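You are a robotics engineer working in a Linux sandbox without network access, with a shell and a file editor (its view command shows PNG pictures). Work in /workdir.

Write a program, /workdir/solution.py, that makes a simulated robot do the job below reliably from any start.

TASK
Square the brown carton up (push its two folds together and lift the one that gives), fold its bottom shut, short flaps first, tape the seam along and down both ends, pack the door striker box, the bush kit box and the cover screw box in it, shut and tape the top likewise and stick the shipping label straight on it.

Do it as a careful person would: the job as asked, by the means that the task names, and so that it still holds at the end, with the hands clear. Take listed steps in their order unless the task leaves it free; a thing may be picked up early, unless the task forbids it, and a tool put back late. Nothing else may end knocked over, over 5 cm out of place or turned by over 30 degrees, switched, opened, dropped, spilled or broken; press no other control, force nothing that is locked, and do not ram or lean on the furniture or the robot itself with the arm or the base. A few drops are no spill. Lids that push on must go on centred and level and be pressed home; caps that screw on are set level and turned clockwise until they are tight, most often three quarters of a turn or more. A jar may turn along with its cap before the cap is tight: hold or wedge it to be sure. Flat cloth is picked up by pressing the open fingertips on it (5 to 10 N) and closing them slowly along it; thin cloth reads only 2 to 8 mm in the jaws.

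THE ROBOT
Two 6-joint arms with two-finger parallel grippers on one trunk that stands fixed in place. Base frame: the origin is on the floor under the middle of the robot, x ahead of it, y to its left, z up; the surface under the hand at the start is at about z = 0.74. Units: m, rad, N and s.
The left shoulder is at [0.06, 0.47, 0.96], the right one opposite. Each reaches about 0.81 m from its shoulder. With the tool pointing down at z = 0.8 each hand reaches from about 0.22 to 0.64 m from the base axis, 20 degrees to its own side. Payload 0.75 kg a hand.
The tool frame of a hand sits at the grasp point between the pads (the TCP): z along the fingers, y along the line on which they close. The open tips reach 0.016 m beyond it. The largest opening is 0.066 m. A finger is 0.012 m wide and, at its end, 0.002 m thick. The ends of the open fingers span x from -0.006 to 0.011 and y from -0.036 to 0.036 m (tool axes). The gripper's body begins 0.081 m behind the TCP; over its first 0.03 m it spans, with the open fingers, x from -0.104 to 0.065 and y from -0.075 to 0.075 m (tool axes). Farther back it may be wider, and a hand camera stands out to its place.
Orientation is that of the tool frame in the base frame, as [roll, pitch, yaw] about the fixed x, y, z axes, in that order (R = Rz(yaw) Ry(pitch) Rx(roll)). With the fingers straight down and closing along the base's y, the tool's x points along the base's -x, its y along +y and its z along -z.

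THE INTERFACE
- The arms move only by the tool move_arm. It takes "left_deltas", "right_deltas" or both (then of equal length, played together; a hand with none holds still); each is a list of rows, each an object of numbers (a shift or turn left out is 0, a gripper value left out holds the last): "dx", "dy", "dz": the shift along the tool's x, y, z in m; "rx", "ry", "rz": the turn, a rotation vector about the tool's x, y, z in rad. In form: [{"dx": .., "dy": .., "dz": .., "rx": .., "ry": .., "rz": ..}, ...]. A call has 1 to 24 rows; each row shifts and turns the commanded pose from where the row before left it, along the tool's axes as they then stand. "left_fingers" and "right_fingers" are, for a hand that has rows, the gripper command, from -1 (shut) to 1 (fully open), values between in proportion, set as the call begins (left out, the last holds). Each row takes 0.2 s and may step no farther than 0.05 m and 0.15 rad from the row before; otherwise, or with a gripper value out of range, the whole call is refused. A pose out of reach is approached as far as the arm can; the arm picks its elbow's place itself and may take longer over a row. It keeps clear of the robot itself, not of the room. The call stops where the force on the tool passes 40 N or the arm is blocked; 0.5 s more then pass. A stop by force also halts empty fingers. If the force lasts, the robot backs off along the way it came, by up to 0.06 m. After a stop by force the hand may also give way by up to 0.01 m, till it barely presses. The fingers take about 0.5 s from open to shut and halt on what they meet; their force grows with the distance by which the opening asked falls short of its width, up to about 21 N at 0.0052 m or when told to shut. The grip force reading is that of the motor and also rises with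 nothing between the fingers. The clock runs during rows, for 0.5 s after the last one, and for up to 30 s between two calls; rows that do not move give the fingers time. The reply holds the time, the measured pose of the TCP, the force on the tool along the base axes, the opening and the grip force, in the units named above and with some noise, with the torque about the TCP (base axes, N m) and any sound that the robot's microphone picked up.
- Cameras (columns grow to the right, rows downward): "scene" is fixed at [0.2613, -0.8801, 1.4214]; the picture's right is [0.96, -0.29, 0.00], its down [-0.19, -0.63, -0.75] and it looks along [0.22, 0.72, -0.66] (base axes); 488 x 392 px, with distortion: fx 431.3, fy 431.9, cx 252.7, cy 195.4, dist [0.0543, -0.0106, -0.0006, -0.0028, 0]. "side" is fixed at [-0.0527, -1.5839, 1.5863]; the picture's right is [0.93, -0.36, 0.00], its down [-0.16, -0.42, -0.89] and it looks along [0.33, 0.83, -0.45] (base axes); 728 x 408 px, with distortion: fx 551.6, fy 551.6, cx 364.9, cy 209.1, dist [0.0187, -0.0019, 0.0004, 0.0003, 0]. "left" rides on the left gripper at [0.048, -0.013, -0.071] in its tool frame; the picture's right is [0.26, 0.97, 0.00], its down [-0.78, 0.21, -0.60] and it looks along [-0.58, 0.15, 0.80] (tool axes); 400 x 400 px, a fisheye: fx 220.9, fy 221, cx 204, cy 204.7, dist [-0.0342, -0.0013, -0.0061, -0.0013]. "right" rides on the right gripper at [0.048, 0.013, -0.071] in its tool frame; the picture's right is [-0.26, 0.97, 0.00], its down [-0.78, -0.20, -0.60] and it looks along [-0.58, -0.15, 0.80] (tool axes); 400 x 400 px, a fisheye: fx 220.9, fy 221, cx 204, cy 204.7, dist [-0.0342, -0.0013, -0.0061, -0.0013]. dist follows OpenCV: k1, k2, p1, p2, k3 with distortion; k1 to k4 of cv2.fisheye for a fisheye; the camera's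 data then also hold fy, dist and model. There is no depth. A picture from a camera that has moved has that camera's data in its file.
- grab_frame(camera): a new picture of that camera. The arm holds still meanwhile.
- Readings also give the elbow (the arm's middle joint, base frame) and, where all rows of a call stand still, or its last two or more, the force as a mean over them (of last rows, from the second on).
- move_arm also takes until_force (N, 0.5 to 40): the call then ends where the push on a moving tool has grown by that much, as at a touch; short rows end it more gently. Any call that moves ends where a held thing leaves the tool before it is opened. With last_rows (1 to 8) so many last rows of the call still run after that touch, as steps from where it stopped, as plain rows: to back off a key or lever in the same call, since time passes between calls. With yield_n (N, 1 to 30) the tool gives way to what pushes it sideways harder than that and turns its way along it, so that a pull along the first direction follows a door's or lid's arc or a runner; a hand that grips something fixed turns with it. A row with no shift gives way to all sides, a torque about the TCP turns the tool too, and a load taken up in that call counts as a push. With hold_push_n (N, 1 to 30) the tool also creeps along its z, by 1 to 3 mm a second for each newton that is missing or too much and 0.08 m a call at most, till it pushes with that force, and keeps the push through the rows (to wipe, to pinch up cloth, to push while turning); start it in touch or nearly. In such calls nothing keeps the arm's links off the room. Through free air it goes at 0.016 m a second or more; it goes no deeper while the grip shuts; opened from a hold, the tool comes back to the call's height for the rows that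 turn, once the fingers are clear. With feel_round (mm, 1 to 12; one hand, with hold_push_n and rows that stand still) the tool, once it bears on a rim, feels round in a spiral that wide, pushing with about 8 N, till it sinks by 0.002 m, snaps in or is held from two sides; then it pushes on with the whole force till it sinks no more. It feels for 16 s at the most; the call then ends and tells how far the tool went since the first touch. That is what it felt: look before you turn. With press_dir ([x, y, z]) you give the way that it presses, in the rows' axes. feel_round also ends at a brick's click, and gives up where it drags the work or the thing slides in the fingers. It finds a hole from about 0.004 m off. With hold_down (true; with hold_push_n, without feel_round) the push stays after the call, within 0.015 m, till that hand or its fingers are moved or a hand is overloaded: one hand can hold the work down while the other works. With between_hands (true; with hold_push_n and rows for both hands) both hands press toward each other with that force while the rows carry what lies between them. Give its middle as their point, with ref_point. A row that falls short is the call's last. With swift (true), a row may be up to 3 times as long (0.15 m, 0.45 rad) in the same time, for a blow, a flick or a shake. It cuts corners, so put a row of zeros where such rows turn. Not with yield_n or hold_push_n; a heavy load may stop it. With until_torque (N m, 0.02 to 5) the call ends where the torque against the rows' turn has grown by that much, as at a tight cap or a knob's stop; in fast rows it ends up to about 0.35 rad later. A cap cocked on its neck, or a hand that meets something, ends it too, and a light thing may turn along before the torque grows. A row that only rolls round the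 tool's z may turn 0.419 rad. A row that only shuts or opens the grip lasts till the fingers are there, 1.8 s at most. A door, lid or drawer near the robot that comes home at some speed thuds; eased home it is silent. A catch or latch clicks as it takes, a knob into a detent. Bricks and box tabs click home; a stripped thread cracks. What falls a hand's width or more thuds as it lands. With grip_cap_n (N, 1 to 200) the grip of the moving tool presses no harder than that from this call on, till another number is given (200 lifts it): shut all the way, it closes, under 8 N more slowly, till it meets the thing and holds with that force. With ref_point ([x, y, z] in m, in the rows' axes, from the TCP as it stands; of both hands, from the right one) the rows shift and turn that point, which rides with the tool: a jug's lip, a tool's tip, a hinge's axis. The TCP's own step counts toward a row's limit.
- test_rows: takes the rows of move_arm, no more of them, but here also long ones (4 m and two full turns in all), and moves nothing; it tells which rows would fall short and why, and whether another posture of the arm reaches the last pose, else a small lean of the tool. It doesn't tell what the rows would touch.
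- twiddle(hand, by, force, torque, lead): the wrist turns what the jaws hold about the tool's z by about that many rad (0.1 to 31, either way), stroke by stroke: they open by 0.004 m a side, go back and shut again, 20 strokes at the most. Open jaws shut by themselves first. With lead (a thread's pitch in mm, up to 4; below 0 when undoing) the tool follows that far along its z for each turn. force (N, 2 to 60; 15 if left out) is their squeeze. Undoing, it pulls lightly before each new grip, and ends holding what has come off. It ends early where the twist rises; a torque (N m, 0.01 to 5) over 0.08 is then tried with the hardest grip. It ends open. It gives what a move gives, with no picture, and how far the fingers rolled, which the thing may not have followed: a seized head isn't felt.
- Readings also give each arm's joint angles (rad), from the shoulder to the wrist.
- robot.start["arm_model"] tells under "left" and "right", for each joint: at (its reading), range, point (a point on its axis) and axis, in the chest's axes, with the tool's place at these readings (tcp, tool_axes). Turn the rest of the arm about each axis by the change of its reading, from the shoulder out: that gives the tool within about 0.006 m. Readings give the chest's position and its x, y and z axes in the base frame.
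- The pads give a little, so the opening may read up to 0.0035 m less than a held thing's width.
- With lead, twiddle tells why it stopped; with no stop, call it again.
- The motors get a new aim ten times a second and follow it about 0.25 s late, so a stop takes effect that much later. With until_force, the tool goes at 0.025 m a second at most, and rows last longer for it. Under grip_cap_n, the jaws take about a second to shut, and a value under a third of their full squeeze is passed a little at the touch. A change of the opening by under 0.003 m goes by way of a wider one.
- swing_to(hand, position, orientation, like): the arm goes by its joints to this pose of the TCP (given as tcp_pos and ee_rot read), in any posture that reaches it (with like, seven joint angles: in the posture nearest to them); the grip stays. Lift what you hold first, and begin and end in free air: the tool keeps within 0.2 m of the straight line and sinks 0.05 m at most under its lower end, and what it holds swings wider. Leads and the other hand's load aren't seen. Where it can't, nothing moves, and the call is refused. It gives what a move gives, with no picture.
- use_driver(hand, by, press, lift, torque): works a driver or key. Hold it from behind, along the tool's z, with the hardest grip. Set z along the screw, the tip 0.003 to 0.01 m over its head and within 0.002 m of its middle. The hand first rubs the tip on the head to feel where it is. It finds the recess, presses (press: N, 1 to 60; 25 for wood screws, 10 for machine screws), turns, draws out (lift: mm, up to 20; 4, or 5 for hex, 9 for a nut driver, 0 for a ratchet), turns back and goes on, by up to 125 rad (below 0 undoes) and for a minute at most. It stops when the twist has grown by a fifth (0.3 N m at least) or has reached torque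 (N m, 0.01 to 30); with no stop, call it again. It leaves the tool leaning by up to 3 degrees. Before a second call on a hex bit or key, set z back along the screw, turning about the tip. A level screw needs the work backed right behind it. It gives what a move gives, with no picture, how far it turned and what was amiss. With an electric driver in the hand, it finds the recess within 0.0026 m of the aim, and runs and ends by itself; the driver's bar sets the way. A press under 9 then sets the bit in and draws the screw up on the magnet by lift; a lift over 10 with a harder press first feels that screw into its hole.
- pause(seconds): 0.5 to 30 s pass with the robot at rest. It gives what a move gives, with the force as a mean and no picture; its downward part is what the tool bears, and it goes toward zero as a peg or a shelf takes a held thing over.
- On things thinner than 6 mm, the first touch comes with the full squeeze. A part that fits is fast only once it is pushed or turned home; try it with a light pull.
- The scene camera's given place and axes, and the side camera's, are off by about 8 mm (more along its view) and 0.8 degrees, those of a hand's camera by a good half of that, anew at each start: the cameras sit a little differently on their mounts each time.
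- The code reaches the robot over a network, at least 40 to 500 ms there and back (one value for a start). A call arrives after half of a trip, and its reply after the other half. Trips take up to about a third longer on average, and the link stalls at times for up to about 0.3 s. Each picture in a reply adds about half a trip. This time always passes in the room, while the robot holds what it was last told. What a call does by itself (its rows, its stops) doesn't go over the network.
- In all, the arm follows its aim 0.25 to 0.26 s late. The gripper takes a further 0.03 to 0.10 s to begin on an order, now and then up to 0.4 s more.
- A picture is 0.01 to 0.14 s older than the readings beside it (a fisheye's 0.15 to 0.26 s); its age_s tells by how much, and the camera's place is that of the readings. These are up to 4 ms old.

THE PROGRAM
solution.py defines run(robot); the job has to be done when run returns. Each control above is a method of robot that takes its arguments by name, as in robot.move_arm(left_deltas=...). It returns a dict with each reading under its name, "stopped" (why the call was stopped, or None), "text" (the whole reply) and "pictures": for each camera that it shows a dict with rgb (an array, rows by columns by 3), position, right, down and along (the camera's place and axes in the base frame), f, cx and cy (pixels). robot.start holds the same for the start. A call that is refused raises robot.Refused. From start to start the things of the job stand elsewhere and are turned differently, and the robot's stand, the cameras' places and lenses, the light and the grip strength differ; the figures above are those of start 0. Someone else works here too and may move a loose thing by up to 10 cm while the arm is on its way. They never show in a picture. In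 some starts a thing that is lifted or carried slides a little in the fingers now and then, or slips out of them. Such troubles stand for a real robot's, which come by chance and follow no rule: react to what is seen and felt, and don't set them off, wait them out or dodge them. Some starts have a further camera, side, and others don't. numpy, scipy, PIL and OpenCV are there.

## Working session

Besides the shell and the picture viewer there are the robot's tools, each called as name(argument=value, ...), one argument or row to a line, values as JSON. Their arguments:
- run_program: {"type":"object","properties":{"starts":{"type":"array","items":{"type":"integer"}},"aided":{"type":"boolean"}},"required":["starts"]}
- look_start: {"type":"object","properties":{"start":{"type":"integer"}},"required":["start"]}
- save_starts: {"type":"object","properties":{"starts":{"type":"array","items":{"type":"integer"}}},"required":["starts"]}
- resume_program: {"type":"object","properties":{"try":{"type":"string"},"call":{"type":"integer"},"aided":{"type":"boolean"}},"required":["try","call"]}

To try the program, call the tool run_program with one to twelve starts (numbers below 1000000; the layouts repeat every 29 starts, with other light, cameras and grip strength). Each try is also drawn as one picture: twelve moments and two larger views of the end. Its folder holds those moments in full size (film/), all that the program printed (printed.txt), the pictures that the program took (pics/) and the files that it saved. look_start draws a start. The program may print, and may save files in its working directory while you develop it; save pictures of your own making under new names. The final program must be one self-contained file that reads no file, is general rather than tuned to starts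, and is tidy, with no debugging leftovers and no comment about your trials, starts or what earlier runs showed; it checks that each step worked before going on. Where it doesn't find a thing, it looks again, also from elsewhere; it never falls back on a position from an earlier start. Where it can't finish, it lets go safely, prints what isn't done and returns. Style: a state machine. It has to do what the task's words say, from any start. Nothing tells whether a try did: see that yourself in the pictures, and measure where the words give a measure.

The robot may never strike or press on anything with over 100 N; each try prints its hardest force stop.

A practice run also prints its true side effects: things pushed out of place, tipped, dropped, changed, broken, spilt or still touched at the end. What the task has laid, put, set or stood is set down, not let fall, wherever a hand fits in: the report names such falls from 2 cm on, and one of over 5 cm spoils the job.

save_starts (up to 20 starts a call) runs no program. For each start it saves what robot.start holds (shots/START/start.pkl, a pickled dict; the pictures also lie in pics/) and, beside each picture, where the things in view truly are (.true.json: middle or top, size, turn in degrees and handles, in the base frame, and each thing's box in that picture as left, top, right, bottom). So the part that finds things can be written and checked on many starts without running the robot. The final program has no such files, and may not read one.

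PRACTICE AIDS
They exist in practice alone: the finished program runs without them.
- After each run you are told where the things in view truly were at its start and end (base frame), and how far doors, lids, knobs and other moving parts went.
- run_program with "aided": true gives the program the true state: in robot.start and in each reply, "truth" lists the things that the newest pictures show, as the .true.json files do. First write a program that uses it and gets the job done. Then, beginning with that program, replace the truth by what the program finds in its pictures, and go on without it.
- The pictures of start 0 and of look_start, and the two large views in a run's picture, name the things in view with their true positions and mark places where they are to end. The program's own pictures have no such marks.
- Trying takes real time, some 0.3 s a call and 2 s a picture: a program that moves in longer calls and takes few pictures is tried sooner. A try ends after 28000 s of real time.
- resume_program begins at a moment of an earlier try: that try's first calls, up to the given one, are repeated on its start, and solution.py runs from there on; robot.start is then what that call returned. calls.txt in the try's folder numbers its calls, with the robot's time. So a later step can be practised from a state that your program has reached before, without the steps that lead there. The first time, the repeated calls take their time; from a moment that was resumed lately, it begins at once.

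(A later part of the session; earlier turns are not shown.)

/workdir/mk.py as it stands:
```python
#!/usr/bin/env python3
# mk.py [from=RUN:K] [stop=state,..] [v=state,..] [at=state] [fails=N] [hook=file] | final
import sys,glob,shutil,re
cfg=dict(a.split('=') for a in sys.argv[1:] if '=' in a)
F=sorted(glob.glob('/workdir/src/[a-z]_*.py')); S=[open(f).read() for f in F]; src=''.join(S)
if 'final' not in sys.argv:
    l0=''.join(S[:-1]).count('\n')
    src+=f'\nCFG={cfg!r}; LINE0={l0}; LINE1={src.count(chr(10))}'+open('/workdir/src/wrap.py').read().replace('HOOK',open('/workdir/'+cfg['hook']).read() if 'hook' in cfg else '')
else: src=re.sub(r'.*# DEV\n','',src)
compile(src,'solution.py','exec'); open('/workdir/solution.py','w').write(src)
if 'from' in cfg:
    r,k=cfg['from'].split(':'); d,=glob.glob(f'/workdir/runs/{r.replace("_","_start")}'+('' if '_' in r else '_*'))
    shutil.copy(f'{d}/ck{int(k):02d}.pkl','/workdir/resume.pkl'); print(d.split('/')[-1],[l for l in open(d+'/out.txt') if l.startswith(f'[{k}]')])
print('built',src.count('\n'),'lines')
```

```bash
cd /workdir && sed -n 1,60p src/i_job.py && sed -n 520,795p src/i_job.py
```

```text
# ---------------------------------------------------------------- the job

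SLOTS = dict(zip(BOXES, (-0.063, 0.062, 0.0)))
SHUT = (90, 90, 90, 90)
GOALS = ('square the carton up', 'tape the bottom', *(f'pack the {name}' for name in BOXES), 'tape the top',
         'put the tape gun back', 'stick the label on')


class Job(Lookout):
    """The state machine. Each state checks its own result and returns the next state, or raises Trouble."""

    def __init__(self, robot):
        super().__init__(robot)
        self.both = self.left, self.right
        self.goals, self.packed, self.visits, self.setbacks = list(GOALS), [], Counter(), Counter()
        self.standing_place = self.packing_place = self.label_grip = self.box_in_hand = self.failed = None
        self.gun_home = self.gun_grip = self.tipping_place = None
        self.gun_lifted, self.flaps_stuck, self.slides = False, False, 0

    @property
    def top(self):
        return self.places[CARTON] + Z * (self.middle + UPRIGHT)

    def each(self, path, *args):
        return {hand: path(hand, *args) for hand in self.both}

    def cost(self, paths, touching=(), gap=OPEN):
        return sum(self.entry(hand, poses, touching, gap)[1] for hand, poses in paths.items())

    @contextmanager
    def supposing(self, changes):
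        """Lets a plan be made for a room in which some things stand elsewhere."""
        room, self.room = self.room, Room({**self.room, **changes})
        try:
            yield
        finally:
            self.room = room

    # ------------------------------------------------------------ getting ready

    def survey(self):
        self.choose_rest(View(self.robot.start['pictures']['scene']))
        self.room['unseen'] = [Block(on_bench(0.6, 0, 0), (0.72, 3, 0.08)), Block(on_bench(0.85, -0.2, 0), (0.4, 0.8, 0.24))]
        self.grip({hand: OPEN for hand in self.both})
        self.search(FLAT_CARTON, spot_flat)
        self.learn_arms()
        views = [self.picture(camera) for camera in self.fixed]
        for camera, view in zip(self.fixed, views):
            view.pose = self.mounts[camera] = mounting(view, self.places[FLAT_CARTON])
        for name in ('leaflet', GUN, 'label', *BOXES):
            self.search(name, self.spotter(name), views)
        self.margin = 0.025
        for name in (GUN, 'label', *BOXES):
            self.sight(name)
        del self.room['unseen']
        with self.supposing({name: [] for name in (FLAT_CARTON, *BOXES)}):
            self.standing_place, self.packing_place = self.choose_standing_place(), self.choose_packing_place()
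        return self.make_room
        return self.take_gun

    def take_flap(self, hand):
        self.grip({hand: 0})
        print('   flap gap', hand.gap)  # DEV
        if not 0.001 < hand.gap < 0.008:
            raise Trouble('the fingers missed the flap')

    # ------------------------------------------------------------ taping

    def roller(self, y, z, tilt, push=(0, 0, 0)):
        return (gun_on_seam(self.top, y, z, tilt) @ self.gun_grip).pushing(self.top.R @ push)

    def roller_at(self):
        return self.top.inv(self.right.at(self.right.bears_at))

    @contextmanager
    def level_wrist(self):
        """Keeps the right forearm from rolling while the wrist passes through straight."""
        self.right.stride[3] = 0.01
        try:
            yield
        finally:
            self.right.stride[3] = self.right.stride[0]

    def choose_tipping_place(self):
        """Where the lying gun can be rolled onto its roll by bending the wrist alone."""
        def cost(option):
            heading, far, lying = option
            with self.level_wrist():
                effort = self.cost({self.right: [tipped(lying, a) @ GUN_GRIP for a in range(0, 91, 15)]}, ['bench', GUN], 0.02)
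            gun = balls(lying, GUN_BALLS)
            space = min(self.room.distance(gun, ['bench', GUN]), Block(STATION, (0.16, 0.6, 0.1)).distance(gun))
            return effort + abs(heading + 15) / 10 + 30 * abs(far - 0.53) + 500 * max(0, 0.015 - space)

        foot = vec(*self.right.foot(self.right.shoulder)[:2], BENCH + GUN_HEIGHT + GUN_GRIP.p[2])
        return min(((heading, far, put(GUN_GRIP.p, foot + rz(heading * DEG) @ X * far, rz((heading + 92) * DEG)))
                    for heading in (-38, -32, -25, -15, -5) for far in (0.5, 0.53)), key=cost)[2]

    def gun_posture(self, pose):
        for turn in turns(0, 41, 4):
            for q in self.right.solutions(Pose(pose.p, rz(turn) @ pose.R)):
                if q[4] > 0 and q[5] > 0:
                    return q
        raise Trouble('the tape gun is out of reach')

    def bear_gun(self, lifted):
        inward = self.gun_grip.inv
        load = (0.65, inward(0.01, 0, 0)) if lifted else (0.2, np.zeros(3))
        self.right.carry(balls(inward, GUN_BALLS), load, inward(ROLLER if lifted else HUB))
        self.gun_lifted = lifted

    def grip_gun(self):
        """Grips the lying gun by its handle after a last look from close by, and returns its frame."""
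        right = self.right
        self.grip({right: OPEN})
        for place in self.approaches(right, GUN):
            self.travel({right: self.gun_posture((place + Z * (GUN_HEIGHT + 0.09)) @ GUN_GRIP)})
        gun = self.places[GUN] + Z * GUN_HEIGHT
        self.go({right: [gun @ GUN_GRIP + Z * 0.06, gun @ GUN_GRIP]}, 0.08, {right: 0.05})
        self.settle(right)
        self.grip({right: 0})
        if abs(right.gap - 0.02) > 0.005:
            raise Trouble('the fingers missed the tape gun')
        self.gun_grip, self.room[GUN] = GUN_GRIP + (gun.inv(right.at.p) - GUN_GRIP.p) * (1, 0, 1), []
        self.bear_gun(False)
        return gun

    def leave_gun(self, gun):
        self.release(self.right, 0.05)
        self.note(GUN, on_bench(*flat_values(gun)))
        self.go({self.right: self.right.aim + Z * 0.09}, grips={self.right: OPEN})
        if not self.measure(GUN, [self.picture(RIGHT)]):
            self.sight(GUN)

    def slide_gun(self, back):
        """Slides the lying gun from its own place to the tipping place, or back. It is drawn clear before it turns."""
        drawn = self.gun_home @ Pose(-X * 0.03)
        way = [self.gun_home, drawn, put(HUB, drawn(HUB), self.tipping_place.R), self.tipping_place][::-1 if back else 1]
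        self.go({self.right: [gun @ self.gun_grip for gun in way[1:]]}, 0.08)
        self.leave_gun(way[-1])

    def gun_lies_at(self, gun):
        return self.places[GUN].near(gun - Z * GUN_HEIGHT, 0.025, 12)

    def allow_for_slip(self):
        """Measures with the hand's own camera how the gun sits in the fingers."""
        seen = gun_in_hand(self.picture(RIGHT), GUN_GRIP)
        if seen is None:
            raise Trouble('the tape gun sits askew in the fingers')
        self.gun_grip = seen.inv
        self.bear_gun(True)

    def tip_gun(self, angles):
        """Rolls the gun on the rim of its roll. The rows step over the posture in which the wrist is straight."""
        right = self.right
        with self.level_wrist():
            track = self.tracks({right: [tipped(self.tipping_place, a) @ self.gun_grip for a in angles]}, 0.08)[right]
        coarse = [right.goal, *map(first, track)]
        fine = np.linspace(coarse[:-1], coarse[1:], 12, axis=1).reshape(-1, 6)
        bends = np.round((fine[:, 4] + right.trim[4]) / 0.14)
        if not self.play({right: [(q,) for q in fine[np.diff(bends, append=np.inf) != 0]]}):
            raise Trouble('the tape gun does not tip')

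    def take_gun(self):
        """Slides the gun to where it can be tipped, grips it afresh and rolls it up onto its roll."""
        right = self.right
        self.sight_carton((88, 90, 88, 90))
        if not (self.gun_home and self.gun_lies_at(self.tipping_place)):
            gun = self.grip_gun()
            self.gun_home, self.tipping_place = self.gun_home or gun, self.choose_tipping_place()
            self.slide_gun(back=False)
        self.grip_gun()
        self.go({right: self.tipping_place @ self.gun_grip}, 0.05)
        self.say('grasp', 0)  # DEV
        self.tip_gun(range(10, 91, 10))
        self.bear_gun(True)
        self.go({right: [right.aim + Z * 0.03, self.roller(-0.19, -0.025, 56)]}, 0.07)
        self.allow_for_slip()
        self.say('up')  # DEV
        if not self.gun_grip.near(GUN_GRIP, 0.012, 10):
            raise Trouble('the tape gun has slid in the fingers')
        return self.tape_near_end

    def bear_on_end(self, y, stages, force):
        """Presses the roller on an end wall at y through stages of (z, tilt), while the left hand
        holds the carton against it. Returns the y at which the roller bears."""
        hold = self.left.aim.pushing(self.top.R @ vec(0, -np.clip(force, -5, 5), -HOLDING))
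        self.go({self.right: [self.roller(y, *stage, vec(0, 1, 0.15) * force) for stage in stages], self.left: [hold] * len(stages)}, 0.035)
        self.say('roll')  # DEV
        return self.roller_at()[1]

    def press_tape(self, y, stage, forces):
        """Presses harder and harder till the tape is heard to take or the gun prises the jaws open."""
        self.heard = ''
        for force in forces:
            felt = self.bear_on_end(y, [stage], force)
            if 'rip' in self.heard or self.right.gap > 0.025:
                break
        return felt

    def tape_near_end(self):
        """Sticks the tape on at the foot of its leg, then rolls up the wall where that was felt."""
        leg = NEAR_LEG[self.middle]
        self.go({self.right: self.roller(-ON_WALL - 0.007, *leg[0])}, 0.05)
        self.settle(self.right)
        gap, wall = self.right.gap, self.press_tape(-ON_WALL, leg[0], range(3, 16, 2))
        if 'rip' not in self.heard:
            raise Trouble('the tape does not take on the carton')
        edge = self.bear_on_end(wall, leg, 7)
        if self.right.gap > gap + 0.0005:       # the tape has drawn the gun's nose down
            self.allow_for_slip()
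            edge = self.bear_on_end(wall, leg[-1:], 7)
        self.bear_on_end(edge - 0.004, leg[-1:], 0)
        self.note(CARTON, self.places[CARTON] @ Pose(Y * np.clip(wall + ON_WALL - 0.002, -0.012, 0.012)))
        return self.tape_seam

    def roll_to(self, y):
        """Rolls along the seam at the height at which the roller was felt to bear."""
        _, start, level = self.roller_at()
        self.heard = ''
        self.go({self.right: [self.roller(along, level, 0, Y - 13 * Z) for along in (start + 0.005, y)]}, 0.035)
        self.say('roll')  # DEV
        if 'rip' not in self.heard or 'snap' in self.heard:
            raise Trouble('the tape does not run on along the seam')

    def tape_seam(self):
        """The roller rounds the edges without pressure. Half-way, the tape holds the flaps and the left hand makes way."""
        left, right, roller = self.left, self.right, self.roller
        self.go({right: [roller(-ON_WALL - 0.006, 0.026, 56), roller(-0.11, 0.028, 0)]}, 0.05)
        self.allow_for_slip()
        self.go({right: [roller(-0.093, 0.024, 0), roller(-0.093, 0.012, 0, Y - 10 * Z)]}, 0.04)
        self.say('land')  # DEV
        self.roll_to(0)
        if not self.flaps_stuck:
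            self.go({left: left.aim.pushing() + Z * 0.02}, 0.05)
            self.go({left: side_hold(self.top) + Z * 0.02}, 0.1, {left: 0.003})
            self.go({left: side_hold(self.top).pushing(-HOLDING * Z)}, 0.05)
            self.flaps_stuck = True
        self.roll_to(0.103)
        return self.tape_far_end

    def tape_far_end(self):
        right, roller, wall, leg = self.right, self.roller, ON_WALL, FAR_LEG[self.middle]
        self.go({right: [roller(0.103, 0.026, -5), roller(0.108, 0.028, -76), roller(wall + 0.006, 0.026, -76)]}, 0.06)
        self.allow_for_slip()
        self.go({right: roller(wall + 0.006, *leg[0])}, 0.04)
        self.settle(right)
        self.say('round')  # DEV
        for stage, least in zip(leg, (5, 7, 7)):
            wall = self.press_tape(wall, stage, range(-least, -14, -3))
        return self.lay_gun_down if 'snap' in self.heard else self.cut_tape

    def cut_tape(self):
        """Tips the blade onto the tape; failing that, draws the tape over it."""
        for y, tilt, force in ((ON_WALL, -38, 5), (ON_WALL + 0.005, -33, 8), (0.15, -35, 0), (0.18, -35, 0), (0.22, -35, 0)):
            self.bear_on_end(y, [(-0.046, tilt)], -force)
            if 'snap' in self.heard:
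                self.bear_on_end(y + 0.012, [(-0.046, tilt)], 0)
                return self.lay_gun_down
        raise Trouble('the tape was not heard to part')

    def lay_gun_down(self):
        right, lying, roller = self.right, self.tipping_place, self.roller
        _, y, z = self.roller_at()
        clear = np.sign(y) * 0.025 * (z < 0)
        away = roller(np.clip(y + clear, -0.2, 0.15), 0.045, np.interp(y, (-ON_WALL, ON_WALL), (56, -15)))
        self.go({right: [right.aim.pushing() + self.top.R @ Y * clear, away, roller(-0.2, 0.045, 56)]}, 0.1)
        with suppress(Trouble):
            self.allow_for_slip()
        self.gun_grip = grip = put(self.gun_grip.inv(HUB), HUB, GUN_GRIP.R)
        self.go({right: [tipped(lying, 90) @ grip + Z * 0.03, tipped(lying, 90) @ grip]}, 0.08)
        self.bear_gun(False)
        self.tip_gun(range(80, -1, -10))
        self.leave_gun(lying)
        return self.check_tape if self.flaps_stuck else self.take_gun

    def right_gun(self):
        """Finds a gun that has left the fingers and brings it, step by step, to lie as it is gripped."""
        right, (place, rest) = self.right, self.sight_fallen_gun()
        if rest is HUB_UP and any(place.near(good, 0.06, 25) for good in (CLEARING, self.gun_home, self.tipping_place)):
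            self.note(GUN, place)
            return self.check_tape if self.flaps_stuck else self.take_gun
        ways = flipping_ways(place) if rest is HUB_DOWN and place.near(CLEARING, 0.06, 25) else clearing_ways(place, rest)
        back, up = Pose(-Z * 0.05), Z * 1.3 * self.room[GUN][0].half[2]
        paths = [[way[0] @ back + up, way[0] @ back, *way] for way in ways]
        with self.supposing({GUN: []}):
            path = next((path for most in (5, 15) for path in paths if self.cost({right: path}, ['bench']) < most), paths[0])
            goals = self.entries({right: path}, ['bench'])
        self.travel(goals)
        self.go({right: path[1:3]}, 0.08)
        self.grip({right: 0})
        self.go({right: path[3:]}, 0.08)
        self.snap()  # DEV
        self.grip({right: OPEN})
        self.go({right: [path[-1] @ back, path[-1] @ back + Z * 0.05]}, 0.04)
        return self.right_gun

    def check_tape(self):
        self.go({self.left: self.left.aim.pushing() + Z * 0.05}, 0.06)
        self.grip({self.left: OPEN})
        self.bring_to_station(SHUT, 0.025, 8)
        self.enter(self.each(facing_end, self.top))
        views, leg = [*self.views, *map(self.picture, HANDS)], 0.053 if self.visits['tape_again'] < 2 else 0.034
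        lines = [(-0.1 * Y, 0.1 * Y, Z, 0)] + [(end * OUTER_LONG - Z * 0.013, end * OUTER_LONG - Z * leg, end, 0.6) for end in (-Y, Y)]
        seam, near_end, far_end = (taped(views, self.top, *line) for line in lines)
        if near_end and not far_end:        # the ends change places: the tape takes best where the gun begins
            self.note(CARTON, self.places[CARTON] @ Pose(R=rz(np.pi)))
        if not (seam and near_end and far_end):
            print('check_tape: the tape has a gap')
            return self.tape_again if self.visits['tape_again'] < 5 else self.give_up
        self.flaps_stuck = False
        self.achieve('tape the top' if self.packed else 'tape the bottom')
        return self.put_gun_back if self.packed else self.turn_over

    def tape_again(self):
        self.bring_to_station(SHUT, 0.015, 4)
        hold = side_hold(self.top)
        self.enter({self.left: [hold + Z * 0.05, hold]}, [CARTON], {self.left: 0.003})
        self.go({self.left: [hold, hold.pushing(-HOLDING * Z)]}, 0.06)
        return self.take_gun

    def put_gun_back(self):
        self.grip_gun()
        self.slide_gun(back=True)
        if not self.gun_lies_at(self.gun_home):
            raise Trouble('the tape gun is not back in its place')
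        self.achieve('put the tape gun back')
        return self.make_room_for_label

    # ------------------------------------------------------------ packing

    def turn_over(self):
        """One hand is open and one shut, so that the carton is borne at three points and cannot swing round."""
        end = self.packing_place
        self.clamp_along(self.each(turning_over, self.places[CARTON], end, self.turning_height(end)), end, (OPEN, 0.003))
```

```bash
cd /workdir && cat src/b_move.py && sed -n 915,990p src/i_job.py
```

```text
class Hand(Arm):
    """An arm in use: what it reads, where it is meant to be and what it was last told."""

    def __init__(self, side, reply):
        super().__init__(side)
        self.carry()
        self.trim = np.zeros(6)
        self.trail = np.zeros(6)
        self.push = np.zeros(3)
        self.read(reply)
        self.goal, self.told = self.q.copy(), self.reading

    def carry(self, held=np.zeros((0, 4)), load=(0.0, (0, 0, 0)), bears_at=TIP):
        """Sets what the hand holds: its shape, its load and the point with which it touches the work."""
        self.held, self.load, self.bears_at = held, load, bears_at

    def read(self, reply):
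        s = self.side
        self.reading = Pose(reply[s + '_tcp_pos'], Rotation.from_euler('xyz', reply[s + '_ee_rot']).as_matrix())
        q = np.delete(np.array(reply[s + '_joint angles'], float), 2)
        J = self.jacobian(q)[:3]
        self.q = q + J.T @ np.linalg.solve(J @ J.T + 0.01 * np.eye(3), self.reading.p - self.read_pose(q).p)
        self.gap = reply[s + '_finger_gap']
        self.force = np.array(reply[s + '_contact_force'], float)  # DEV

    @property
    def at(self):
        return self.true_pose(self.q)

    @property
    def aim(self):
        return self.true_pose(self.goal).pushing(self.push)

    @property
    def busy(self):
        return len(self.held) > 0 or self.push.any()

    def start_afresh(self):
        """After a stop, the hand is meant to be where it has ended up, and bears on nothing till its next move."""
        self.goal, self.trim, self.trail = self.q.copy(), np.zeros(6), np.zeros(6)
        self.told = self.read_pose(self.q - self.sag(self.q, self.load))

    def command(self, q, push=np.zeros(3)):
        """The pose to ask for so that the joints, moving on from their last goal, come to rest at q."""
        self.trail = np.clip(self.trail + (q - self.goal) / 0.002, -1, 1)
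        self.goal, self.push = q, push
        bearing = GIVE * (push @ self.jacobian(q, self.bears_at)[:3])
        return self.read_pose(q - self.sag(q, self.load) + bearing + STICTION * self.trail + self.trim)

    def tell(self, pose):
        """The row that leads on from what the hand was last told to a pose."""
        step, self.told = self.told.inv @ pose, pose
        return dict(zip(('dx', 'dy', 'dz', 'rx', 'ry', 'rz'), map(float, [*step.p, *rotvec(step.R)])))


class Body:
    """Moves the two hands along paths of true poses."""

    def __init__(self, robot):
        self.robot = robot
        self.reply, self.heard = robot.start, ''
        self.hands = {side: Hand(side, robot.start) for side in HANDS}
        self.left, self.right = self.hands[LEFT], self.hands[RIGHT]

    def take(self, reply):
        self.reply = reply
        self.heard += reply['text'].partition('heard:')[2].partition('\n')[0]
        for hand in self.hands.values():
            hand.read(reply)
            if reply['stopped']:
                hand.start_afresh()

    def play(self, tracks, grips=None):
        """Runs joint tracks ({hand: [(q, push), ...]}, of one length); False if the robot stopped on the way."""
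        poses = {hand: [hand.told] + [hand.command(*step) for step in track] for hand, track in tracks.items()}
        rows = []
        for i in range(1, len(next(iter(poses.values())))):
            parts = max(int(max(d / 0.049, a / 0.148)) + 1 for d, a in (p[i - 1].apart(p[i]) for p in poses.values()))
            rows += [{hand: p[i - 1].toward(p[i], (k + 1) / parts) for hand, p in poses.items()} for k in range(parts)]
        fingers = {hand.side + '_fingers': float(np.clip(gap / 0.033 - 1, -1, 1)) for hand, gap in (grips or {}).items()}
        return all(self.send(rows[i:i + 24], fingers) for i in range(0, len(rows), 24))

    def send(self, rows, fingers):
        """Makes one call of some rows ({hand: pose}); False if it was stopped or ended at a row that fell short."""
        deltas = {hand.side + '_deltas': [hand.tell(row[hand]) for row in rows] for hand in rows[0]}
        self.moved = rows[0]  # DEV
        self.take(self.robot.move_arm(**deltas, **fingers))
        short = dict(re.findall(r'(\w+) hand out of reach\D*(\d+)', self.reply['text']))
        if short and not self.reply['stopped']:
            for hand, pose in rows[min(map(int, short.values())) - 1].items():
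                hand.start_afresh()
                if hand.side not in short:
                    hand.told = pose
        return not (short or self.reply['stopped'])

    def tracks(self, paths, speed):
        """Joint tracks that follow straight lines through the given poses."""
        paths = {hand: [hand.aim] + (p if isinstance(p, list) else [p]) for hand, p in paths.items()}
        tracks = {hand: [(hand.goal, hand.push)] for hand in paths}
        for i in range(1, len(next(iter(paths.values())))):
            spans = [p[i - 1].apart(p[i]) for p in paths.values()]
            count = max(int(max(d / (0.2 * speed), a / min(0.14, 1.6 * speed)) - 1e-6) + 1 for d, a in spans)
            for hand, p in paths.items():
                for k in range(count):
                    pose = p[i - 1].toward(p[i], (k + 1) / count)
                    q = hand.follow(pose, tracks[hand][-1][0], hand.bears_at)
                    if q is None:
                        raise Trouble(f'the {hand.side} hand cannot follow its path at {pose.p.round(3)}')
                    tracks[hand].append((q, pose.push))
        return {hand: track[1:] for hand, track in tracks.items()}

    def move(self, paths, speed=0.12, grips=None):
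        return self.play(self.tracks(paths, speed), grips)

    def go(self, paths, speed=0.12, grips=None):
        """A move that must not be stopped."""
        if not self.move(paths, speed, grips):
            raise Trouble(f"a move was stopped: {self.reply['stopped'] or 'out of reach'}")

    def grip(self, grips):
        self.play({hand: [(hand.goal, hand.push)] for hand in grips}, grips)

    def wait(self, seconds):
        self.moved = []  # DEV
        self.take(self.robot.pause(seconds=seconds))

    def settle(self, *hands):
        """Takes out what is left of the servo error of hands that touch nothing."""
        for _ in range(2):
            off = [hand for hand in hands if hand.at.apart(hand.aim)[0] > 0.0015]
            if not off:
                break
            for hand in off:
                hand.trim += np.clip(hand.goal - hand.q, -0.02, 0.02)
            self.play({hand: [(hand.goal, hand.push)] for hand in off})

        return None

    # ------------------------------------------------------------ the machine

    def achieve(self, goal):
        if goal in self.goals:
            self.goals.remove(goal)
            self.visits.clear()
            self.setbacks.clear()

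    def let_go(self, hands):
        """Puts a box back that is still held, and takes some hands off the work."""
        if self.box_in_hand and self.box_in_hand[0].gap > 0.02:
            self.set_down(*self.box_in_hand)
        self.move({hand: hand.aim.pushing() for hand in hands})
        for hand in hands:
            self.release(hand, min(hand.gap + 0.02, OPEN))
        self.move({hand: hand.aim @ Pose(-Z * 0.045) + Z * 0.02 for hand in hands}, 0.05)
        self.grip({hand: OPEN for hand in hands})

    def recover(self):
        """Frees the hands, finds what was lost and chooses the state from which to try again."""
        failed = self.failed
        taping = failed in (self.take_gun, self.tape_near_end, self.tape_seam, self.tape_far_end, self.cut_tape,
                            self.lay_gun_down, self.right_gun)
        if taping:
            self.move({self.left: self.left.aim, self.right: self.right.aim.pushing()})
        if self.gun_lifted and self.right.gap > 0.012:
            return self.lay_gun_down
        self.gun_lifted = False
        if taping:
            self.let_go([self.right])
            return self.right_gun if self.gun_home else self.take_gun
        self.let_go(self.both)
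        for name in (GUN, *BOXES):
            if self.room.get(name) == [] and name not in self.packed:
                self.sight(name)
        if failed in (self.make_room, self.square_up):
            self.sight(FLAT_CARTON)
            return self.make_room
        if failed in (self.break_creases, self.fold_short_flaps, self.fold_long_flaps):
            return self.set_at_station
        return self.take_label if failed == self.lay_label else failed

    def give_up(self):
        if self.gun_lifted:
            with suppress(Exception):
                self.lay_gun_down()
        with suppress(Exception):
            self.let_go(self.both)
            self.stand_back()

    def step(self, state):
        name = state.__name__
        self.visits[name] += 1
        if self.visits[name] > 16 or self.setbacks[name] > 4:
            return self.give_up
        try:
            return state()
        except Exception as trouble:
            print(f'{name}: {trouble}')
            self.trouble()  # DEV
            self.setbacks[name] += 1
            if state != self.recover:
                self.failed = state
            return self.recover

    def run(self):
        state = self.survey
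        while state:
            state = self.step(state)
        print(f"Not done: {', '.join(self.goals)}." if self.goals else 'The job is done.')


def run(robot):
    Job(robot).run()
```

```bash
cd /workdir && export OMP_NUM_THREADS=1 OPENBLAS_NUM_THREADS=1 && cat farlog.py && python3 farlog.py 112 113 | cut -c1-220 && grep -n "FAR_LEG\|NEAR_LEG\|ON_WALL\|GUN_GRIP =\|^ROLLER\|^HUB" src/h_poses.py src/e_shapes.py
```

```text
import re,glob,sys
for r in sys.argv[1:]:
  for d in sorted(glob.glob(f'/workdir/runs/{r}_*')):
    t=open(d+'/out.txt').read(); M={int(m[1]):m[2] for m in re.finditer(r'#(\d+) L\d+ (.*)',open(d+'/moves.txt').read())}
    for m in re.finditer(r'tape_far_end #(\d+)((?:.|\n)*?)lay_gun_down #(\d+)(?:.|\n)*?taped.*\n.*\n   taped (.*)',t):
        top='] pack #' in t[:m.start()] or '] survey' not in t
        c=re.search(r'cut_tape #(\d+)',m[2]); c=int(c[1]) if c else int(m[3])
        def snd(a,b): return ' '.join(''.join(w[0] for w in re.findall(r'rip|snap',M[n])).replace('s','S') or '-' for n in range(a,b+1) if n in M and ' l(' in M[n] or n==int(m[3])+1==b)
        z=[x for x in re.findall(r'roll .*true\(-?\d+,-?\d+,(-?\d+)\)',m[2].split('cut_tape')[0])]
        o=(snd(int(m[1])+1,c),snd(c+1,int(m[3])),snd(int(m[3])+1,int(m[3])+1))
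        if top or o[2]!='-' or 'S' in o[0]: print(d[-12:].split('/')[-1].replace('_start',':'),'t' if top else 'b',','.join(z).replace('-',''),'|',' | '.join(o),'=>',m[4][3:])
112:174 t 16,33,55 | r r rSr |  | S => 39 49
112:175 t 9,9,13,29,50 | - - - r r | SrS - | - => 50 53
112:176 t 22,49,63,69,91 | r - - - - | - - - S - | - => 22 55
112:176 t 17,36,38,51,76,76,78 | r - - - - - - | - - - - S - | r => 44 52
112:177 t 10,30,51 | r r r | SrS - | - => 44 51
112:178 t 13,41,47,62,81,86 | r - - Sr - - | - - - S - | - => 1 10
112:178 t 11,31,39,58,79 | r - - r Sr |  | S => 49 50
112:179 t 14,32,56 | r r rSr |  | S => 52 55
112:180 t 9,31,53,55,77 | r - - - Sr |  | S => 1 8
112:181 t 14,32,33,44,63 | r - - r Sr |  | S => 50 52
112:182 t 12,29,53 | r r r | SrS - | - => 59 63
112:183 t 15,33,39,46,66 | r - - r Sr |  | S => 43 47
112:184 t 12,31,33,53 | r - r rSr |  | S => 46 52
112:185 t 13,31,55 | r r rSr |  | S => 44 50
113:180 t 18,42,52,59,81 | r - - - Sr |  | S => 21 45
113:180 t 13,32,42,53,77 | r - - - Sr |  | S => 45 47
src/h_poses.py:9:GUN_GRIP = Pose((-0.047, -0.018, 0.002), aim(180, 90))
src/h_poses.py:11:NEAR_LEG = {BOTTOM_UP: ((-0.046, 64), (-0.037, 66), (-0.003, 75)), UPRIGHT: ((-0.046, 54), (-0.037, 60), (-0.003, 75))}
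src/h_poses.py:12:FAR_LEG = {BOTTOM_UP: ((-0.007, -84), (-0.026, -84), (-0.046, -83)), UPRIGHT: ((-0.007, -77), (-0.025, -71), (-0.045, -64))}
src/h_poses.py:13:ON_WALL, HOLDING = OUTER_LONG + 0.0115, 18      # the roller's place at the ends; the left hand's force meanwhile
src/e_shapes.py:13:HUB, ROLLER, GUN_HEIGHT = vec(0.036, 0.009, 0), vec(0.141, -0.051, 0.001), 0.029
src/e_shapes.py:16:HUB_UP, HUB_DOWN = GUN_RESTS[:2]
```

```bash
cd /workdir && export OMP_NUM_THREADS=1 OPENBLAS_NUM_THREADS=1 && ./lint.py; ./mk.py final && wc solution.py && cp solution.py old/final_114.py && grep -n "DEV\|open(\|truth\|pickle" solution.py; head -n 30 solution.py
```

```text
undefined set()
unused {'__add__', '__call__', '__sub__', '_', '__matmul__'}
unread attrs set()
unknown self attrs {'items'}
unused local passing_places {'_zone'}
long [] trailing []
built 2495 lines
  2495  15413 124863 solution.py
"""Squares, tapes, packs, shuts and labels a carton with two arms. `Job`, at the end, is the state machine."""
import re
from collections import Counter
from contextlib import contextmanager, suppress
from itertools import chain, groupby, product

import cv2
import numpy as np
from scipy.optimize import least_squares
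from scipy.spatial.transform import Rotation

LEFT, RIGHT = HANDS = ('left', 'right')
X, Y, Z = np.eye(3)
DEG = np.pi / 180
BENCH = 0.74


class Trouble(Exception):
    """A step did not come out as it has to."""


# ---------------------------------------------------------------- geometry

def vec(*v):
    return np.array(v, float)


def first(items):
    return items[0]
```

run_program(
  starts=[186,187,188,189,190,191,192,193,194,195,196,197],
  aided=false,
)

```text
start 186: the program ran to its end; ended at 1344 s after 865 calls; force stops 0; side effects: none; picture: runs/114_start186/film.png
truly, at the start (base frame, m): brown carton middle [0.451, -0.221, 0.742], turned -90.0 degrees; door striker box middle [0.48, 0.009, 0.761], turned -90.0 degrees; brown carton inside top [0.406, -0.22, 0.818], turned -90.0 degrees; bush kit box middle [0.62, 0.137, 0.758], turned 177.0 degrees; cover screw box middle [0.379, 0.147, 0.755], turned 135.0 degrees; shipping label middle [0.59, 0.011, 0.815], turned -96.0 degrees; brown carton back wall middle [0.45, -0.371, 0.751], turned to 178.0 degrees (shut 90.0, open 0.0); brown carton back bottom flap middle [0.361, -0.37, 0.751], turned to 0.0 degrees (shut 90.0, open 0.0); brown carton front bottom flap middle [0.362, -0.22, 0.742], turned to 0.0 degrees (shut 90.0, open 0.0); brown carton left wall middle [0.451, -0.186, 0.748], turned to 2.0 degrees (shut 90.0, open 0.0); brown carton left bottom flap middle [0.366, -0.185, 0.748], turned to 0.0 degrees (shut 90.0, open 0.0); brown carton right wall middle [0.45, -0.406, 0.744], turned to 2.0 degrees (shut 90.0, open 0.0); brown carton right bottom flap middle [0.365, -0.405, 0.744], turned to -0.0 degrees (shut 90.0, open 0.0); brown carton back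 top flap middle [0.539, -0.371, 0.751], turned to 0.0 degrees (shut 90.0, open 0.0); brown carton front top flap middle [0.54, -0.221, 0.742], turned to 0.0 degrees (shut 90.0, open 0.0); brown carton left top flap middle [0.536, -0.186, 0.748], turned to 0.0 degrees (shut 90.0, open 0.0)
truly, at the end (base frame, m): brown carton middle [0.31, -0.137, 0.792], turned 121.0 degrees; door striker box middle [0.416, -0.148, 0.768], turned 31.0 degrees; brown carton inside top [0.376, -0.098, 0.748], turned 121.0 degrees; bush kit box middle [0.371, -0.029, 0.765], turned -146.0 degrees; cover screw box middle [0.402, -0.081, 0.758], turned 31.0 degrees; shipping label middle [0.406, -0.072, 0.845], turned -151.0 degrees; brown carton left top flap middle [0.411, -0.159, 0.839], turned to 89.8 degrees (shut 90.0, open 0.0); brown carton front top flap middle [0.343, -0.118, 0.843], turned to 89.8 degrees (shut 90.0, open 0.0); brown carton left wall middle [0.432, -0.191, 0.792], turned to 87.4 degrees (shut 90.0, open 0.0); brown carton back top flap middle [0.405, -0.072, 0.843], turned to 90.1 degrees (shut 90.0, open 0.0)
truly, parts that move: brown carton back wall turns from 90 (shut) to 0 (open) degrees: 178 at the start, 50.6 to 178 on the way, 92.6 at the end; brown carton back bottom flap turns from 90 (shut) to 0 (open) degrees: 0 at the start, 0 to 90.3 on the way, 90 at the end; brown carton front bottom flap turns from 90 (shut) to 0 (open) degrees: 0 at the start, -0.1 to 90.3 on the way, 90 at the end; brown carton left wall turns from 90 (shut) to 0 (open) degrees: 2 at the start, 2 to 129.4 on the way, 87.4 at the end; brown carton left bottom flap turns from 90 (shut) to 0 (open) degrees: 0 at the start, 0 to 125.8 on the way, 89.7 at the end; brown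 carton right wall turns from 90 (shut) to 0 (open) degrees: 2 at the start, 2 to 129.4 on the way, 87.4 at the end; brown carton right bottom flap turns from 90 (shut) to 0 (open) degrees: -0 at the start, -0 to 126.9 on the way, 89.7 at the end; brown carton back top flap turns from 90 (shut) to 0 (open) degrees: 0 at the start, -1 to 90.1 on the way, 90.1 at the end
square_up: the fingers have slipped off the folds
tape_seam: the tape does not run on along the seam
check_tape: the tape has a gap
tape_near_end: the tape does not take on the carton
check_tape: the tape has a gap
tape_far_end: the tape gun sits askew in the fingers
The job is done.

start 187: the program ran to its end; ended at 1167 s after 618 calls; force stops 0; side effects: none; picture: runs/114_start187/film.png
truly, at the start (base frame, m): brown carton middle [0.44, -0.125, 0.742], turned -90.0 degrees; door striker box middle [0.323, 0.072, 0.761], turned -169.0 degrees; brown carton inside top [0.395, -0.125, 0.818], turned -90.0 degrees; bush kit box middle [0.507, 0.082, 0.758], turned -10.0 degrees; cover screw box middle [0.472, 0.201, 0.755], turned -42.0 degrees; shipping label middle [0.588, 0.13, 0.815], turned -90.0 degrees; brown carton back bottom flap middle [0.351, -0.275, 0.751], turned to 0.0 degrees (shut 90.0, open 0.0); brown carton back wall middle [0.44, -0.275, 0.751], turned to 178.0 degrees (shut 90.0, open 0.0); brown carton front bottom flap middle [0.351, -0.125, 0.742], turned to 0.0 degrees (shut 90.0, open 0.0); brown carton right bottom flap middle [0.355, -0.31, 0.744], turned to -0.0 degrees (shut 90.0, open 0.0); brown carton left bottom flap middle [0.355, -0.09, 0.748], turned to 0.0 degrees (shut 90.0, open 0.0); brown carton right wall middle [0.44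, -0.31, 0.744], turned to 2.0 degrees (shut 90.0, open 0.0); brown carton left wall middle [0.44, -0.09, 0.748], turned to 2.0 degrees (shut 90.0, open 0.0); brown carton back top flap middle [0.529, -0.275, 0.751], turned to 0.0 degrees (shut 90.0, open 0.0); brown carton right top flap middle [0.525, -0.31, 0.744], turned to -0.0 degrees (shut 90.0, open 0.0); brown carton front top flap middle [0.529, -0.125, 0.742], turned to 0.0 degrees (shut 90.0, open 0.0)
truly, at the end (base frame, m): brown carton middle [0.446, -0.047, 0.792], turned -63.0 degrees; door striker box middle [0.42, -0.138, 0.768], turned -153.0 degrees; brown carton inside top [0.378, -0.082, 0.748], turned -63.0 degrees; bush kit box middle [0.379, -0.017, 0.765], turned 29.0 degrees; cover screw box middle [0.404, -0.071, 0.758], turned 26.0 degrees; shipping label middle [0.412, -0.067, 0.845], turned -153.0 degrees; brown carton right top flap middle [0.411, -0.151, 0.839], turned to 90.0 degrees (shut 90.0, open 0.0); brown carton back top flap middle [0.346, -0.105, 0.843], turned to 89.7 degrees (shut 90.0, open 0.0); brown carton right wall middle [0.429, -0.185, 0.792], turned to 87.4 degrees (shut 90.0, open 0.0); brown carton back wall middle [0.312, -0.122, 0.792], turned to 92.6 degrees (shut 90.0, open 0.0); red tape gun middle [0.483, -0.516, 0.769], turned 10.0 degrees; brown carton front top flap middle [0.412, -0.065, 0.843], turned to 90.3 degrees (shut 90.0, open 0.0)
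truly, parts that move: brown carton back bottom flap turns from 90 (shut) to 0 (open) degrees: 0 at the start, -1 to 90.3 on the way, 90 at the end; brown carton back wall turns from 90 (shut) to 0 (open) degrees: 178 at the start, 50.4 to 178 on the way, 92.6 at the end; brown carton front bottom flap turns from 90 (shut) to 0 (open) degrees: 0 at the start, -1.3 to 90.3 on the way, 90 at the end; brown carton right bottom flap turns from 90 (shut) to 0 (open) degrees: -0 at the start, -0 to 126.5 on the way, 89.7 at the end; brown carton left bottom flap turns from 90 (shut) to 0 (open) degrees: 0 at the start, 0 to 127.3 on the way, 89.7 at the end; brown carton right wall turns from 90 (shut) to 0 (open) degrees: 2 at the start, 2 to 129.6 on the way, 87.4 at the end; brown carton left wall turns from 90 (shut) to 0 (open) degrees: 2 at the start, 2 to 129.6 on the way, 87.4 at the end; brown carton back top flap turns from 90 (shut) to 0 (open) degrees: 0 at the start, -1.4 to 90.3 on the way, 89.7 at the end
The job is done.

start 188: the program ran to its end; ended at 1362 s after 640 calls; force stops 0; side effects: none; picture: runs/114_start188/film.png
truly, at the start (base frame, m): door striker box middle [0.343, 0.171, 0.761], turned -30.0 degrees; brown carton inside top [0.517, -0.124, 0.818], turned -153.0 degrees; bush kit box middle [0.353, -0.011, 0.758], turned 25.0 degrees; cover screw box middle [0.479, 0.179, 0.755], turned 134.0 degrees; shipping label middle [0.614, 0.166, 0.815], turned -54.0 degrees; brown carton back bottom flap middle [0.363, -0.152, 0.751], turned to 0.0 degrees (shut 90.0, open 0.0); brown carton right bottom flap middle [0.334, -0.171, 0.744], turned to -0.0 degrees (shut 90.0, open 0.0); brown carton back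 wall middle [0.403, -0.231, 0.751], turned to 178.0 degrees (shut 90.0, open 0.0); brown carton right wall middle [0.372, -0.247, 0.744], turned to 2.0 degrees (shut 90.0, open 0.0); label feeder middle [0.64, 0.186, 0.777], turned -54.0 degrees; brown carton front bottom flap middle [0.498, -0.085, 0.742], turned to 0.0 degrees (shut 90.0, open 0.0); brown carton left bottom flap middle [0.531, -0.072, 0.748], turned to 0.0 degrees (shut 90.0, open 0.0); brown carton back top flap middle [0.443, -0.311, 0.751], turned to 0.0 degrees (shut 90.0, open 0.0); brown carton right top flap middle [0.41, -0.323, 0.744], turned to -0.0 degrees (shut 90.0, open 0.0); brown carton left wall middle [0.569, -0.148, 0.748], turned to 2.0 degrees (shut 90.0, open 0.0); brown carton front top flap middle [0.577, -0.244, 0.742], turned to 0.0 degrees (shut 90.0, open 0.0)
truly, at the end (base frame, m): brown carton middle [0.432, -0.041, 0.792], turned -55.0 degrees; door striker box middle [0.415, -0.134, 0.768], turned -144.0 degrees; bush kit box middle [0.357, -0.021, 0.765], turned -144.0 degrees; cover screw box middle [0.396, -0.07, 0.758], turned 35.0 degrees; shipping label middle [0.402, -0.063, 0.845], turned -145.0 degrees; brown carton right top flap middle [0.412, -0.148, 0.839], turned to 90.0 degrees (shut 90.0, open 0.0); brown carton back top flap middle [0.34, -0.111, 0.843], turned to 89.8 degrees (shut 90.0, open 0.0); brown carton back wall middle [0.309, -0.132, 0.792], turned to 92.0 degrees (shut 90.0, open 0.0); brown carton right wall middle [0.434, -0.178, 0.792], turned to 88.0 degrees (shut 90.0, open 0.0); red tape gun middle [0.484, -0.52, 0.769], turned 9.0 degrees; brown carton front top flap middle [0.401, -0.062, 0.843], turned to 90.3 degrees (shut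 90.0, open 0.0)
truly, parts that move: brown carton back bottom flap turns from 90 (shut) to 0 (open) degrees: 0 at the start, -0.4 to 90.3 on the way, 90 at the end; brown carton right bottom flap turns from 90 (shut) to 0 (open) degrees: -0 at the start, -0 to 125.6 on the way, 89.7 at the end; brown carton back wall turns from 90 (shut) to 0 (open) degrees: 178 at the start, 50.5 to 178 on the way, 92 at the end; brown carton right wall turns from 90 (shut) to 0 (open) degrees: 2 at the start, 2 to 129.5 on the way, 88 at the end; brown carton front bottom flap turns from 90 (shut) to 0 (open) degrees: 0 at the start, 0 to 90.3 on the way, 90 at the end; brown carton left bottom flap turns from 90 (shut) to 0 (open) degrees: 0 at the start, 0 to 126.8 on the way, 89.7 at the end; brown carton back top flap turns from 90 (shut) to 0 (open) degrees: 0 at the start, -0.9 to 90.3 on the way, 89.8 at the end; brown carton right top flap turns from 90 (shut) to 0 (open) degrees: -0 at the start, -0 to 127.9 on the way, 90 at the end
The job is done.

start 189: the program ran to its end; ended at 1295 s after 652 calls; force stops 0; side effects: none; picture: runs/114_start189/film.png
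truly, at the start (base frame, m): brown carton middle [0.406, -0.163, 0.742], turned -75.0 degrees; door striker box middle [0.431, 0.038, 0.761], turned -85.0 degrees; brown carton inside top [0.363, -0.175, 0.818], turned -75.0 degrees; bush kit box middle [0.589, 0.031, 0.758], turned -143.0 degrees; cover screw box middle [0.292, 0.099, 0.755], turned -165.0 degrees; shipping label middle [0.417, 0.202, 0.815], turned -54.0 degrees; label feeder middle [0.444, 0.222, 0.777], turned -54.0 degrees; brown carton left wall middle [0.397, -0.129, 0.748], turned to 2.0 degrees (shut 90.0, open 0.0); brown carton left top flap middle [0.479, -0.107, 0.748], turned to 0.0 degrees (shut 90.0, open 0.0); brown carton left bottom flap middle [0.315, -0.151, 0.748], turned to 0.0 degrees (shut 90.0, open 0.0); brown carton front bottom flap middle [0.32, -0.186, 0.742], turned to 0.0 degrees (shut 90.0, open 0.0); brown carton back bottom flap middle [0.359, -0.331, 0.751], turned to 0.0 degrees (shut 90.0, open 0.0); brown carton back wall middle [0.445, -0.308, 0.751], turned to 178.0 degrees (shut 90.0, open 0.0); brown carton right bottom flap middle [0.372, -0.364, 0.744], turned to -0.0 degrees (shut 90.0, open 0.0); brown carton front top flap middle [0.492, -0.14, 0.742], turned to 0.0 degrees (shut 90.0, open 0.0); brown carton right wall middle [0.454, -0.342, 0.744], turned to 2.0 degrees (shut 90.0, open 0.0)
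truly, at the end (base frame, m): brown carton middle [0.429, -0.051, 0.792], turned -57.0 degrees; door striker box middle [0.416, -0.144, 0.768], turned -149.0 degrees; brown carton inside top [0.364, -0.092, 0.748], turned -57.0 degrees; bush kit box middle [0.358, -0.029, 0.765], turned -145.0 degrees; cover screw box middle [0.397, -0.08, 0.758], turned 33.0 degrees; shipping label middle [0.397, -0.071, 0.845], turned -149.0 degrees; brown carton right top flap middle [0.405, -0.158, 0.839], turned to 90.0 degrees (shut 90.0, open 0.0); brown carton back top flap middle [0.335, -0.119, 0.843], turned to 89.8 degrees (shut 90.0, open 0.0); brown carton back wall middle [0.303, -0.14, 0.792], turned to 92.6 degrees (shut 90.0, open 0.0); brown carton right wall middle [0.427, -0.189, 0.792], turned to 87.4 degrees (shut 90.0, open 0.0); label feeder middle [0.444, 0.222, 0.777], turned -54.0 degrees; red tape gun middle [0.432, -0.565, 0.769], turned 11.0 degrees; brown carton front top flap middle [0.396, -0.071, 0.843], turned to 90.3 degrees (shut 90.0, open 0.0); brown carton left top flap middle [0.327, -0.032, 0.839], turned to 90.0 degrees (shut 90.0, open 0.0)
truly, parts that move: brown carton left wall turns from 90 (shut) to 0 (open) degrees: 2 at the start, 2 to 129 on the way, 87.4 at the end; brown carton left top flap turns from 90 (shut) to 0 (open) degrees: 0 at the start, 0 to 124.3 on the way, 90 at the end; brown carton left bottom flap turns from 90 (shut) to 0 (open) degrees: 0 at the start, 0 to 127.2 on the way, 89.7 at the end; brown carton front bottom flap turns from 90 (shut) to 0 (open) degrees: 0 at the start, 0 to 90.3 on the way, 90 at the end; brown carton back bottom flap turns from 90 (shut) to 0 (open) degrees: 0 at the start, 0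 to 90.3 on the way, 90 at the end; brown carton back wall turns from 90 (shut) to 0 (open) degrees: 178 at the start, 51 to 178 on the way, 92.6 at the end; brown carton right bottom flap turns from 90 (shut) to 0 (open) degrees: -0 at the start, -0 to 127.3 on the way, 89.7 at the end; brown carton front top flap turns from 90 (shut) to 0 (open) degrees: 0 at the start, -0.9 to 90.3 on the way, 90.3 at the end
The job is done.

start 190: the program ran to its end; ended at 685 s after 402 calls; force stops 0; side effects: sp bushes on the floor; picture: runs/114_start190/film.png
truly, at the start (base frame, m): brown carton middle [0.47, -0.289, 0.742], turned 11.0 degrees; door striker box middle [0.398, 0.023, 0.761], turned -18.0 degrees; brown carton inside top [0.478, -0.333, 0.818], turned 11.0 degrees; bush kit box middle [0.578, -0.025, 0.758], turned 17.0 degrees; cover screw box middle [0.394, 0.195, 0.755], turned -87.0 degrees; shipping label middle [0.614, 0.155, 0.815], turned -62.0 degrees; brown carton left bottom flap middle [0.451, -0.379, 0.748], turned to 0.0 degrees (shut 90.0, open 0.0); brown carton left wall middle [0.436, -0.295, 0.748], turned to 2.0 degrees (shut 90.0, open 0.0); brown carton front bottom flap middle [0.487, -0.376, 0.742], turned to 0.0 degrees (shut 90.0, open 0.0); brown carton left top flap middle [0.42, -0.212, 0.748], turned to 0.0 degrees (shut 90.0, open 0.0); brown carton front top flap middle [0.454, -0.202, 0.742], turned to 0.0 degrees (shut 90.0, open 0.0); brown carton back bottom flap middle [0.634, -0.349, 0.751], turned to 0.0 degrees (shut 90.0, open 0.0); red tape gun middle [0.534, -0.566, 0.769], turned 10.0 degrees; label feeder middle [0.643, 0.171, 0.777], turned -62.0 degrees; brown carton back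 wall middle [0.618, -0.261, 0.751], turned to 178.0 degrees (shut 90.0, open 0.0); brown carton back top flap middle [0.601, -0.174, 0.751], turned to 0.0 degrees (shut 90.0, open 0.0)
truly, at the end (base frame, m): brown carton middle [0.323, -0.152, 0.866], turned -53.0 degrees; door striker box middle [0.501, 0.296, 0.761], turned -90.0 degrees; brown carton inside top [0.384, -0.106, 0.911], turned -53.0 degrees; bush kit box middle [0.313, 0.216, 0.024], turned -88.0 degrees; cover screw box middle [0.403, 0.237, 0.755], turned 90.0 degrees; shipping label middle [0.614, 0.155, 0.815], turned -62.0 degrees; brown carton front bottom flap middle [0.353, -0.129, 0.917], turned to 90.2 degrees (shut 90.0, open 0.0); brown carton right bottom flap middle [0.432, -0.166, 0.913], turned to 90.0 degrees (shut 90.0, open 0.0); brown carton right wall middle [0.453, -0.198, 0.866], turned to 87.4 degrees (shut 90.0, open 0.0); brown carton back bottom flap middle [0.419, -0.088, 0.917], turned to 90.3 degrees (shut 90.0, open 0.0); brown carton left bottom flap middle [0.341, -0.05, 0.913], turned to 90.0 degrees (shut 90.0, open 0.0); brown carton front top flap middle [0.323, -0.151, 0.778], turned to 1.0 degrees (shut 90.0, open 0.0); brown carton right top flap middle [0.453, -0.198, 0.782], turned to -0.0 degrees (shut 90.0, open 0.0); brown carton left wall middle [0.319, -0.019, 0.866], turned to 87.4 degrees (shut 90.0, open 0.0); brown carton back wall middle [0.45, -0.065, 0.866], turned to 92.6 degrees (shut 90.0, open 0.0)
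truly, parts that move: brown carton left bottom flap turns from 90 (shut) to 0 (open) degrees: 0 at the start, 0 to 126 on the way, 90 at the end; brown carton left wall turns from 90 (shut) to 0 (open) degrees: 2 at the start, 2 to 129.7 on the way, 87.4 at the end; brown carton front bottom flap turns from 90 (shut) to 0 (open) degrees: 0 at the start, 0 to 90.3 on the way, 90.2 at the end; brown carton left top flap turns from 90 (shut) to 0 (open) degrees: 0 at the start, 0 to 0.4 on the way, 0.2 at the end; brown carton front top flap turns from 90 (shut) to 0 (open) degrees: 0 at the start, -1.1 to 1.4 on the way, 1 at the end; brown carton back bottom flap turns from 90 (shut) to 0 (open) degrees: 0 at the start, 0 to 90.3 on the way, 90.3 at the end; brown carton back wall turns from 90 (shut) to 0 (open) degrees: 178 at the start, 50.3 to 178 on the way, 92.6 at the end; brown carton back top flap turns from 90 (shut) to 0 (open) degrees: 0 at the start, -0.9 to 1.1 on the way, 0.7 at the end
turn_over: the work is out of reach
turn_over: the work is out of reach
turn_over: the work is out of reach
turn_over: the work is out of reach
turn_over: the work is out of reach
Not done: pack the door striker box, pack the bush kit box, pack the cover screw box, tape the top, put the tape gun back, stick the label on.

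start 191: the program ran to its end; ended at 1370 s after 659 calls; force stops 0; side effects: none; picture: runs/114_start191/film.png
truly, at the start (base frame, m): brown carton middle [0.358, -0.099, 0.742], turned 23.0 degrees; door striker box middle [0.497, 0.349, 0.761], turned 6.0 degrees; brown carton inside top [0.375, -0.14, 0.818], turned 23.0 degrees; bush kit box middle [0.331, 0.191, 0.758], turned 4.0 degrees; cover screw box middle [0.43, 0.155, 0.755], turned 12.0 degrees; shipping label middle [0.613, 0.189, 0.815], turned -67.0 degrees; brown carton left wall middle [0.326, -0.113, 0.748], turned to 2.0 degrees (shut 90.0, open 0.0); brown carton left top flap middle [0.293, -0.034, 0.748], turned to 0.0 degrees (shut 90.0, open 0.0); brown carton left bottom flap middle [0.358, -0.191, 0.748], turned to 0.0 degrees (shut 90.0, open 0.0); brown carton front top flap middle [0.324, -0.017, 0.742], turned to 0.0 degrees (shut 90.0, open 0.0); brown carton front bottom flap middle [0.392, -0.181, 0.742], turned to 0.0 degrees (shut 90.0, open 0.0); brown carton back top flap middle [0.462, 0.041, 0.751], turned to 0.0 degrees (shut 90.0, open 0.0); brown carton back wall middle [0.496, -0.041, 0.751], turned to 178.0 degrees (shut 90.0, open 0.0); brown carton back bottom flap middle [0.531, -0.123, 0.751], turned to 0.0 degrees (shut 90.0, open 0.0); brown carton right bottom flap middle [0.562, -0.106, 0.745], turned to 0.4 degrees (shut 90.0, open 0.0)
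truly, at the end (base frame, m): brown carton middle [0.448, -0.039, 0.792], turned -62.0 degrees; door striker box middle [0.417, -0.13, 0.768], turned -153.0 degrees; brown carton inside top [0.38, -0.075, 0.748], turned -62.0 degrees; bush kit box middle [0.378, -0.007, 0.765], turned -150.0 degrees; cover screw box middle [0.409, -0.063, 0.758], turned 29.0 degrees; shipping label middle [0.417, -0.056, 0.845], turned -154.0 degrees
truly, parts that move: brown carton left wall turns from 90 (shut) to 0 (open) degrees: 2 at the start, 2 to 129.8 on the way, 88.5 at the end; brown carton left top flap turns from 90 (shut) to 0 (open) degrees: 0 at the start, 0 to 124.2 on the way, 90 at the end; brown carton left bottom flap turns from 90 (shut) to 0 (open) degrees: 0 at the start, 0 to 126.6 on the way, 89.7 at the end; brown carton front top flap turns from 90 (shut) to 0 (open) degrees: 0 at the start, -0.9 to 90.3 on the way, 90.3 at the end; brown carton front bottom flap turns from 90 (shut) to 0 (open) degrees: 0 at the start, -1.5 to 90.3 on the way, 89.9 at the end; brown carton back top flap turns from 90 (shut) to 0 (open) degrees: 0 at the start, -0.8 to 90.3 on the way, 89.8 at the end; brown carton back wall turns from 90 (shut) to 0 (open) degrees: 178 at the start, 50.2 to 178 on the way, 91.5 at the end; brown carton back bottom flap turns from 90 (shut) to 0 (open) degrees: 0 at the start, -1.5 to 90.3 on the way, 89.9 at the end
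make_room: the fingers missed the bush kit box
The job is done.

start 192: the program ran to its end; ended at 1153 s after 585 calls; force stops 0; side effects: none; picture: runs/114_start192/film.png
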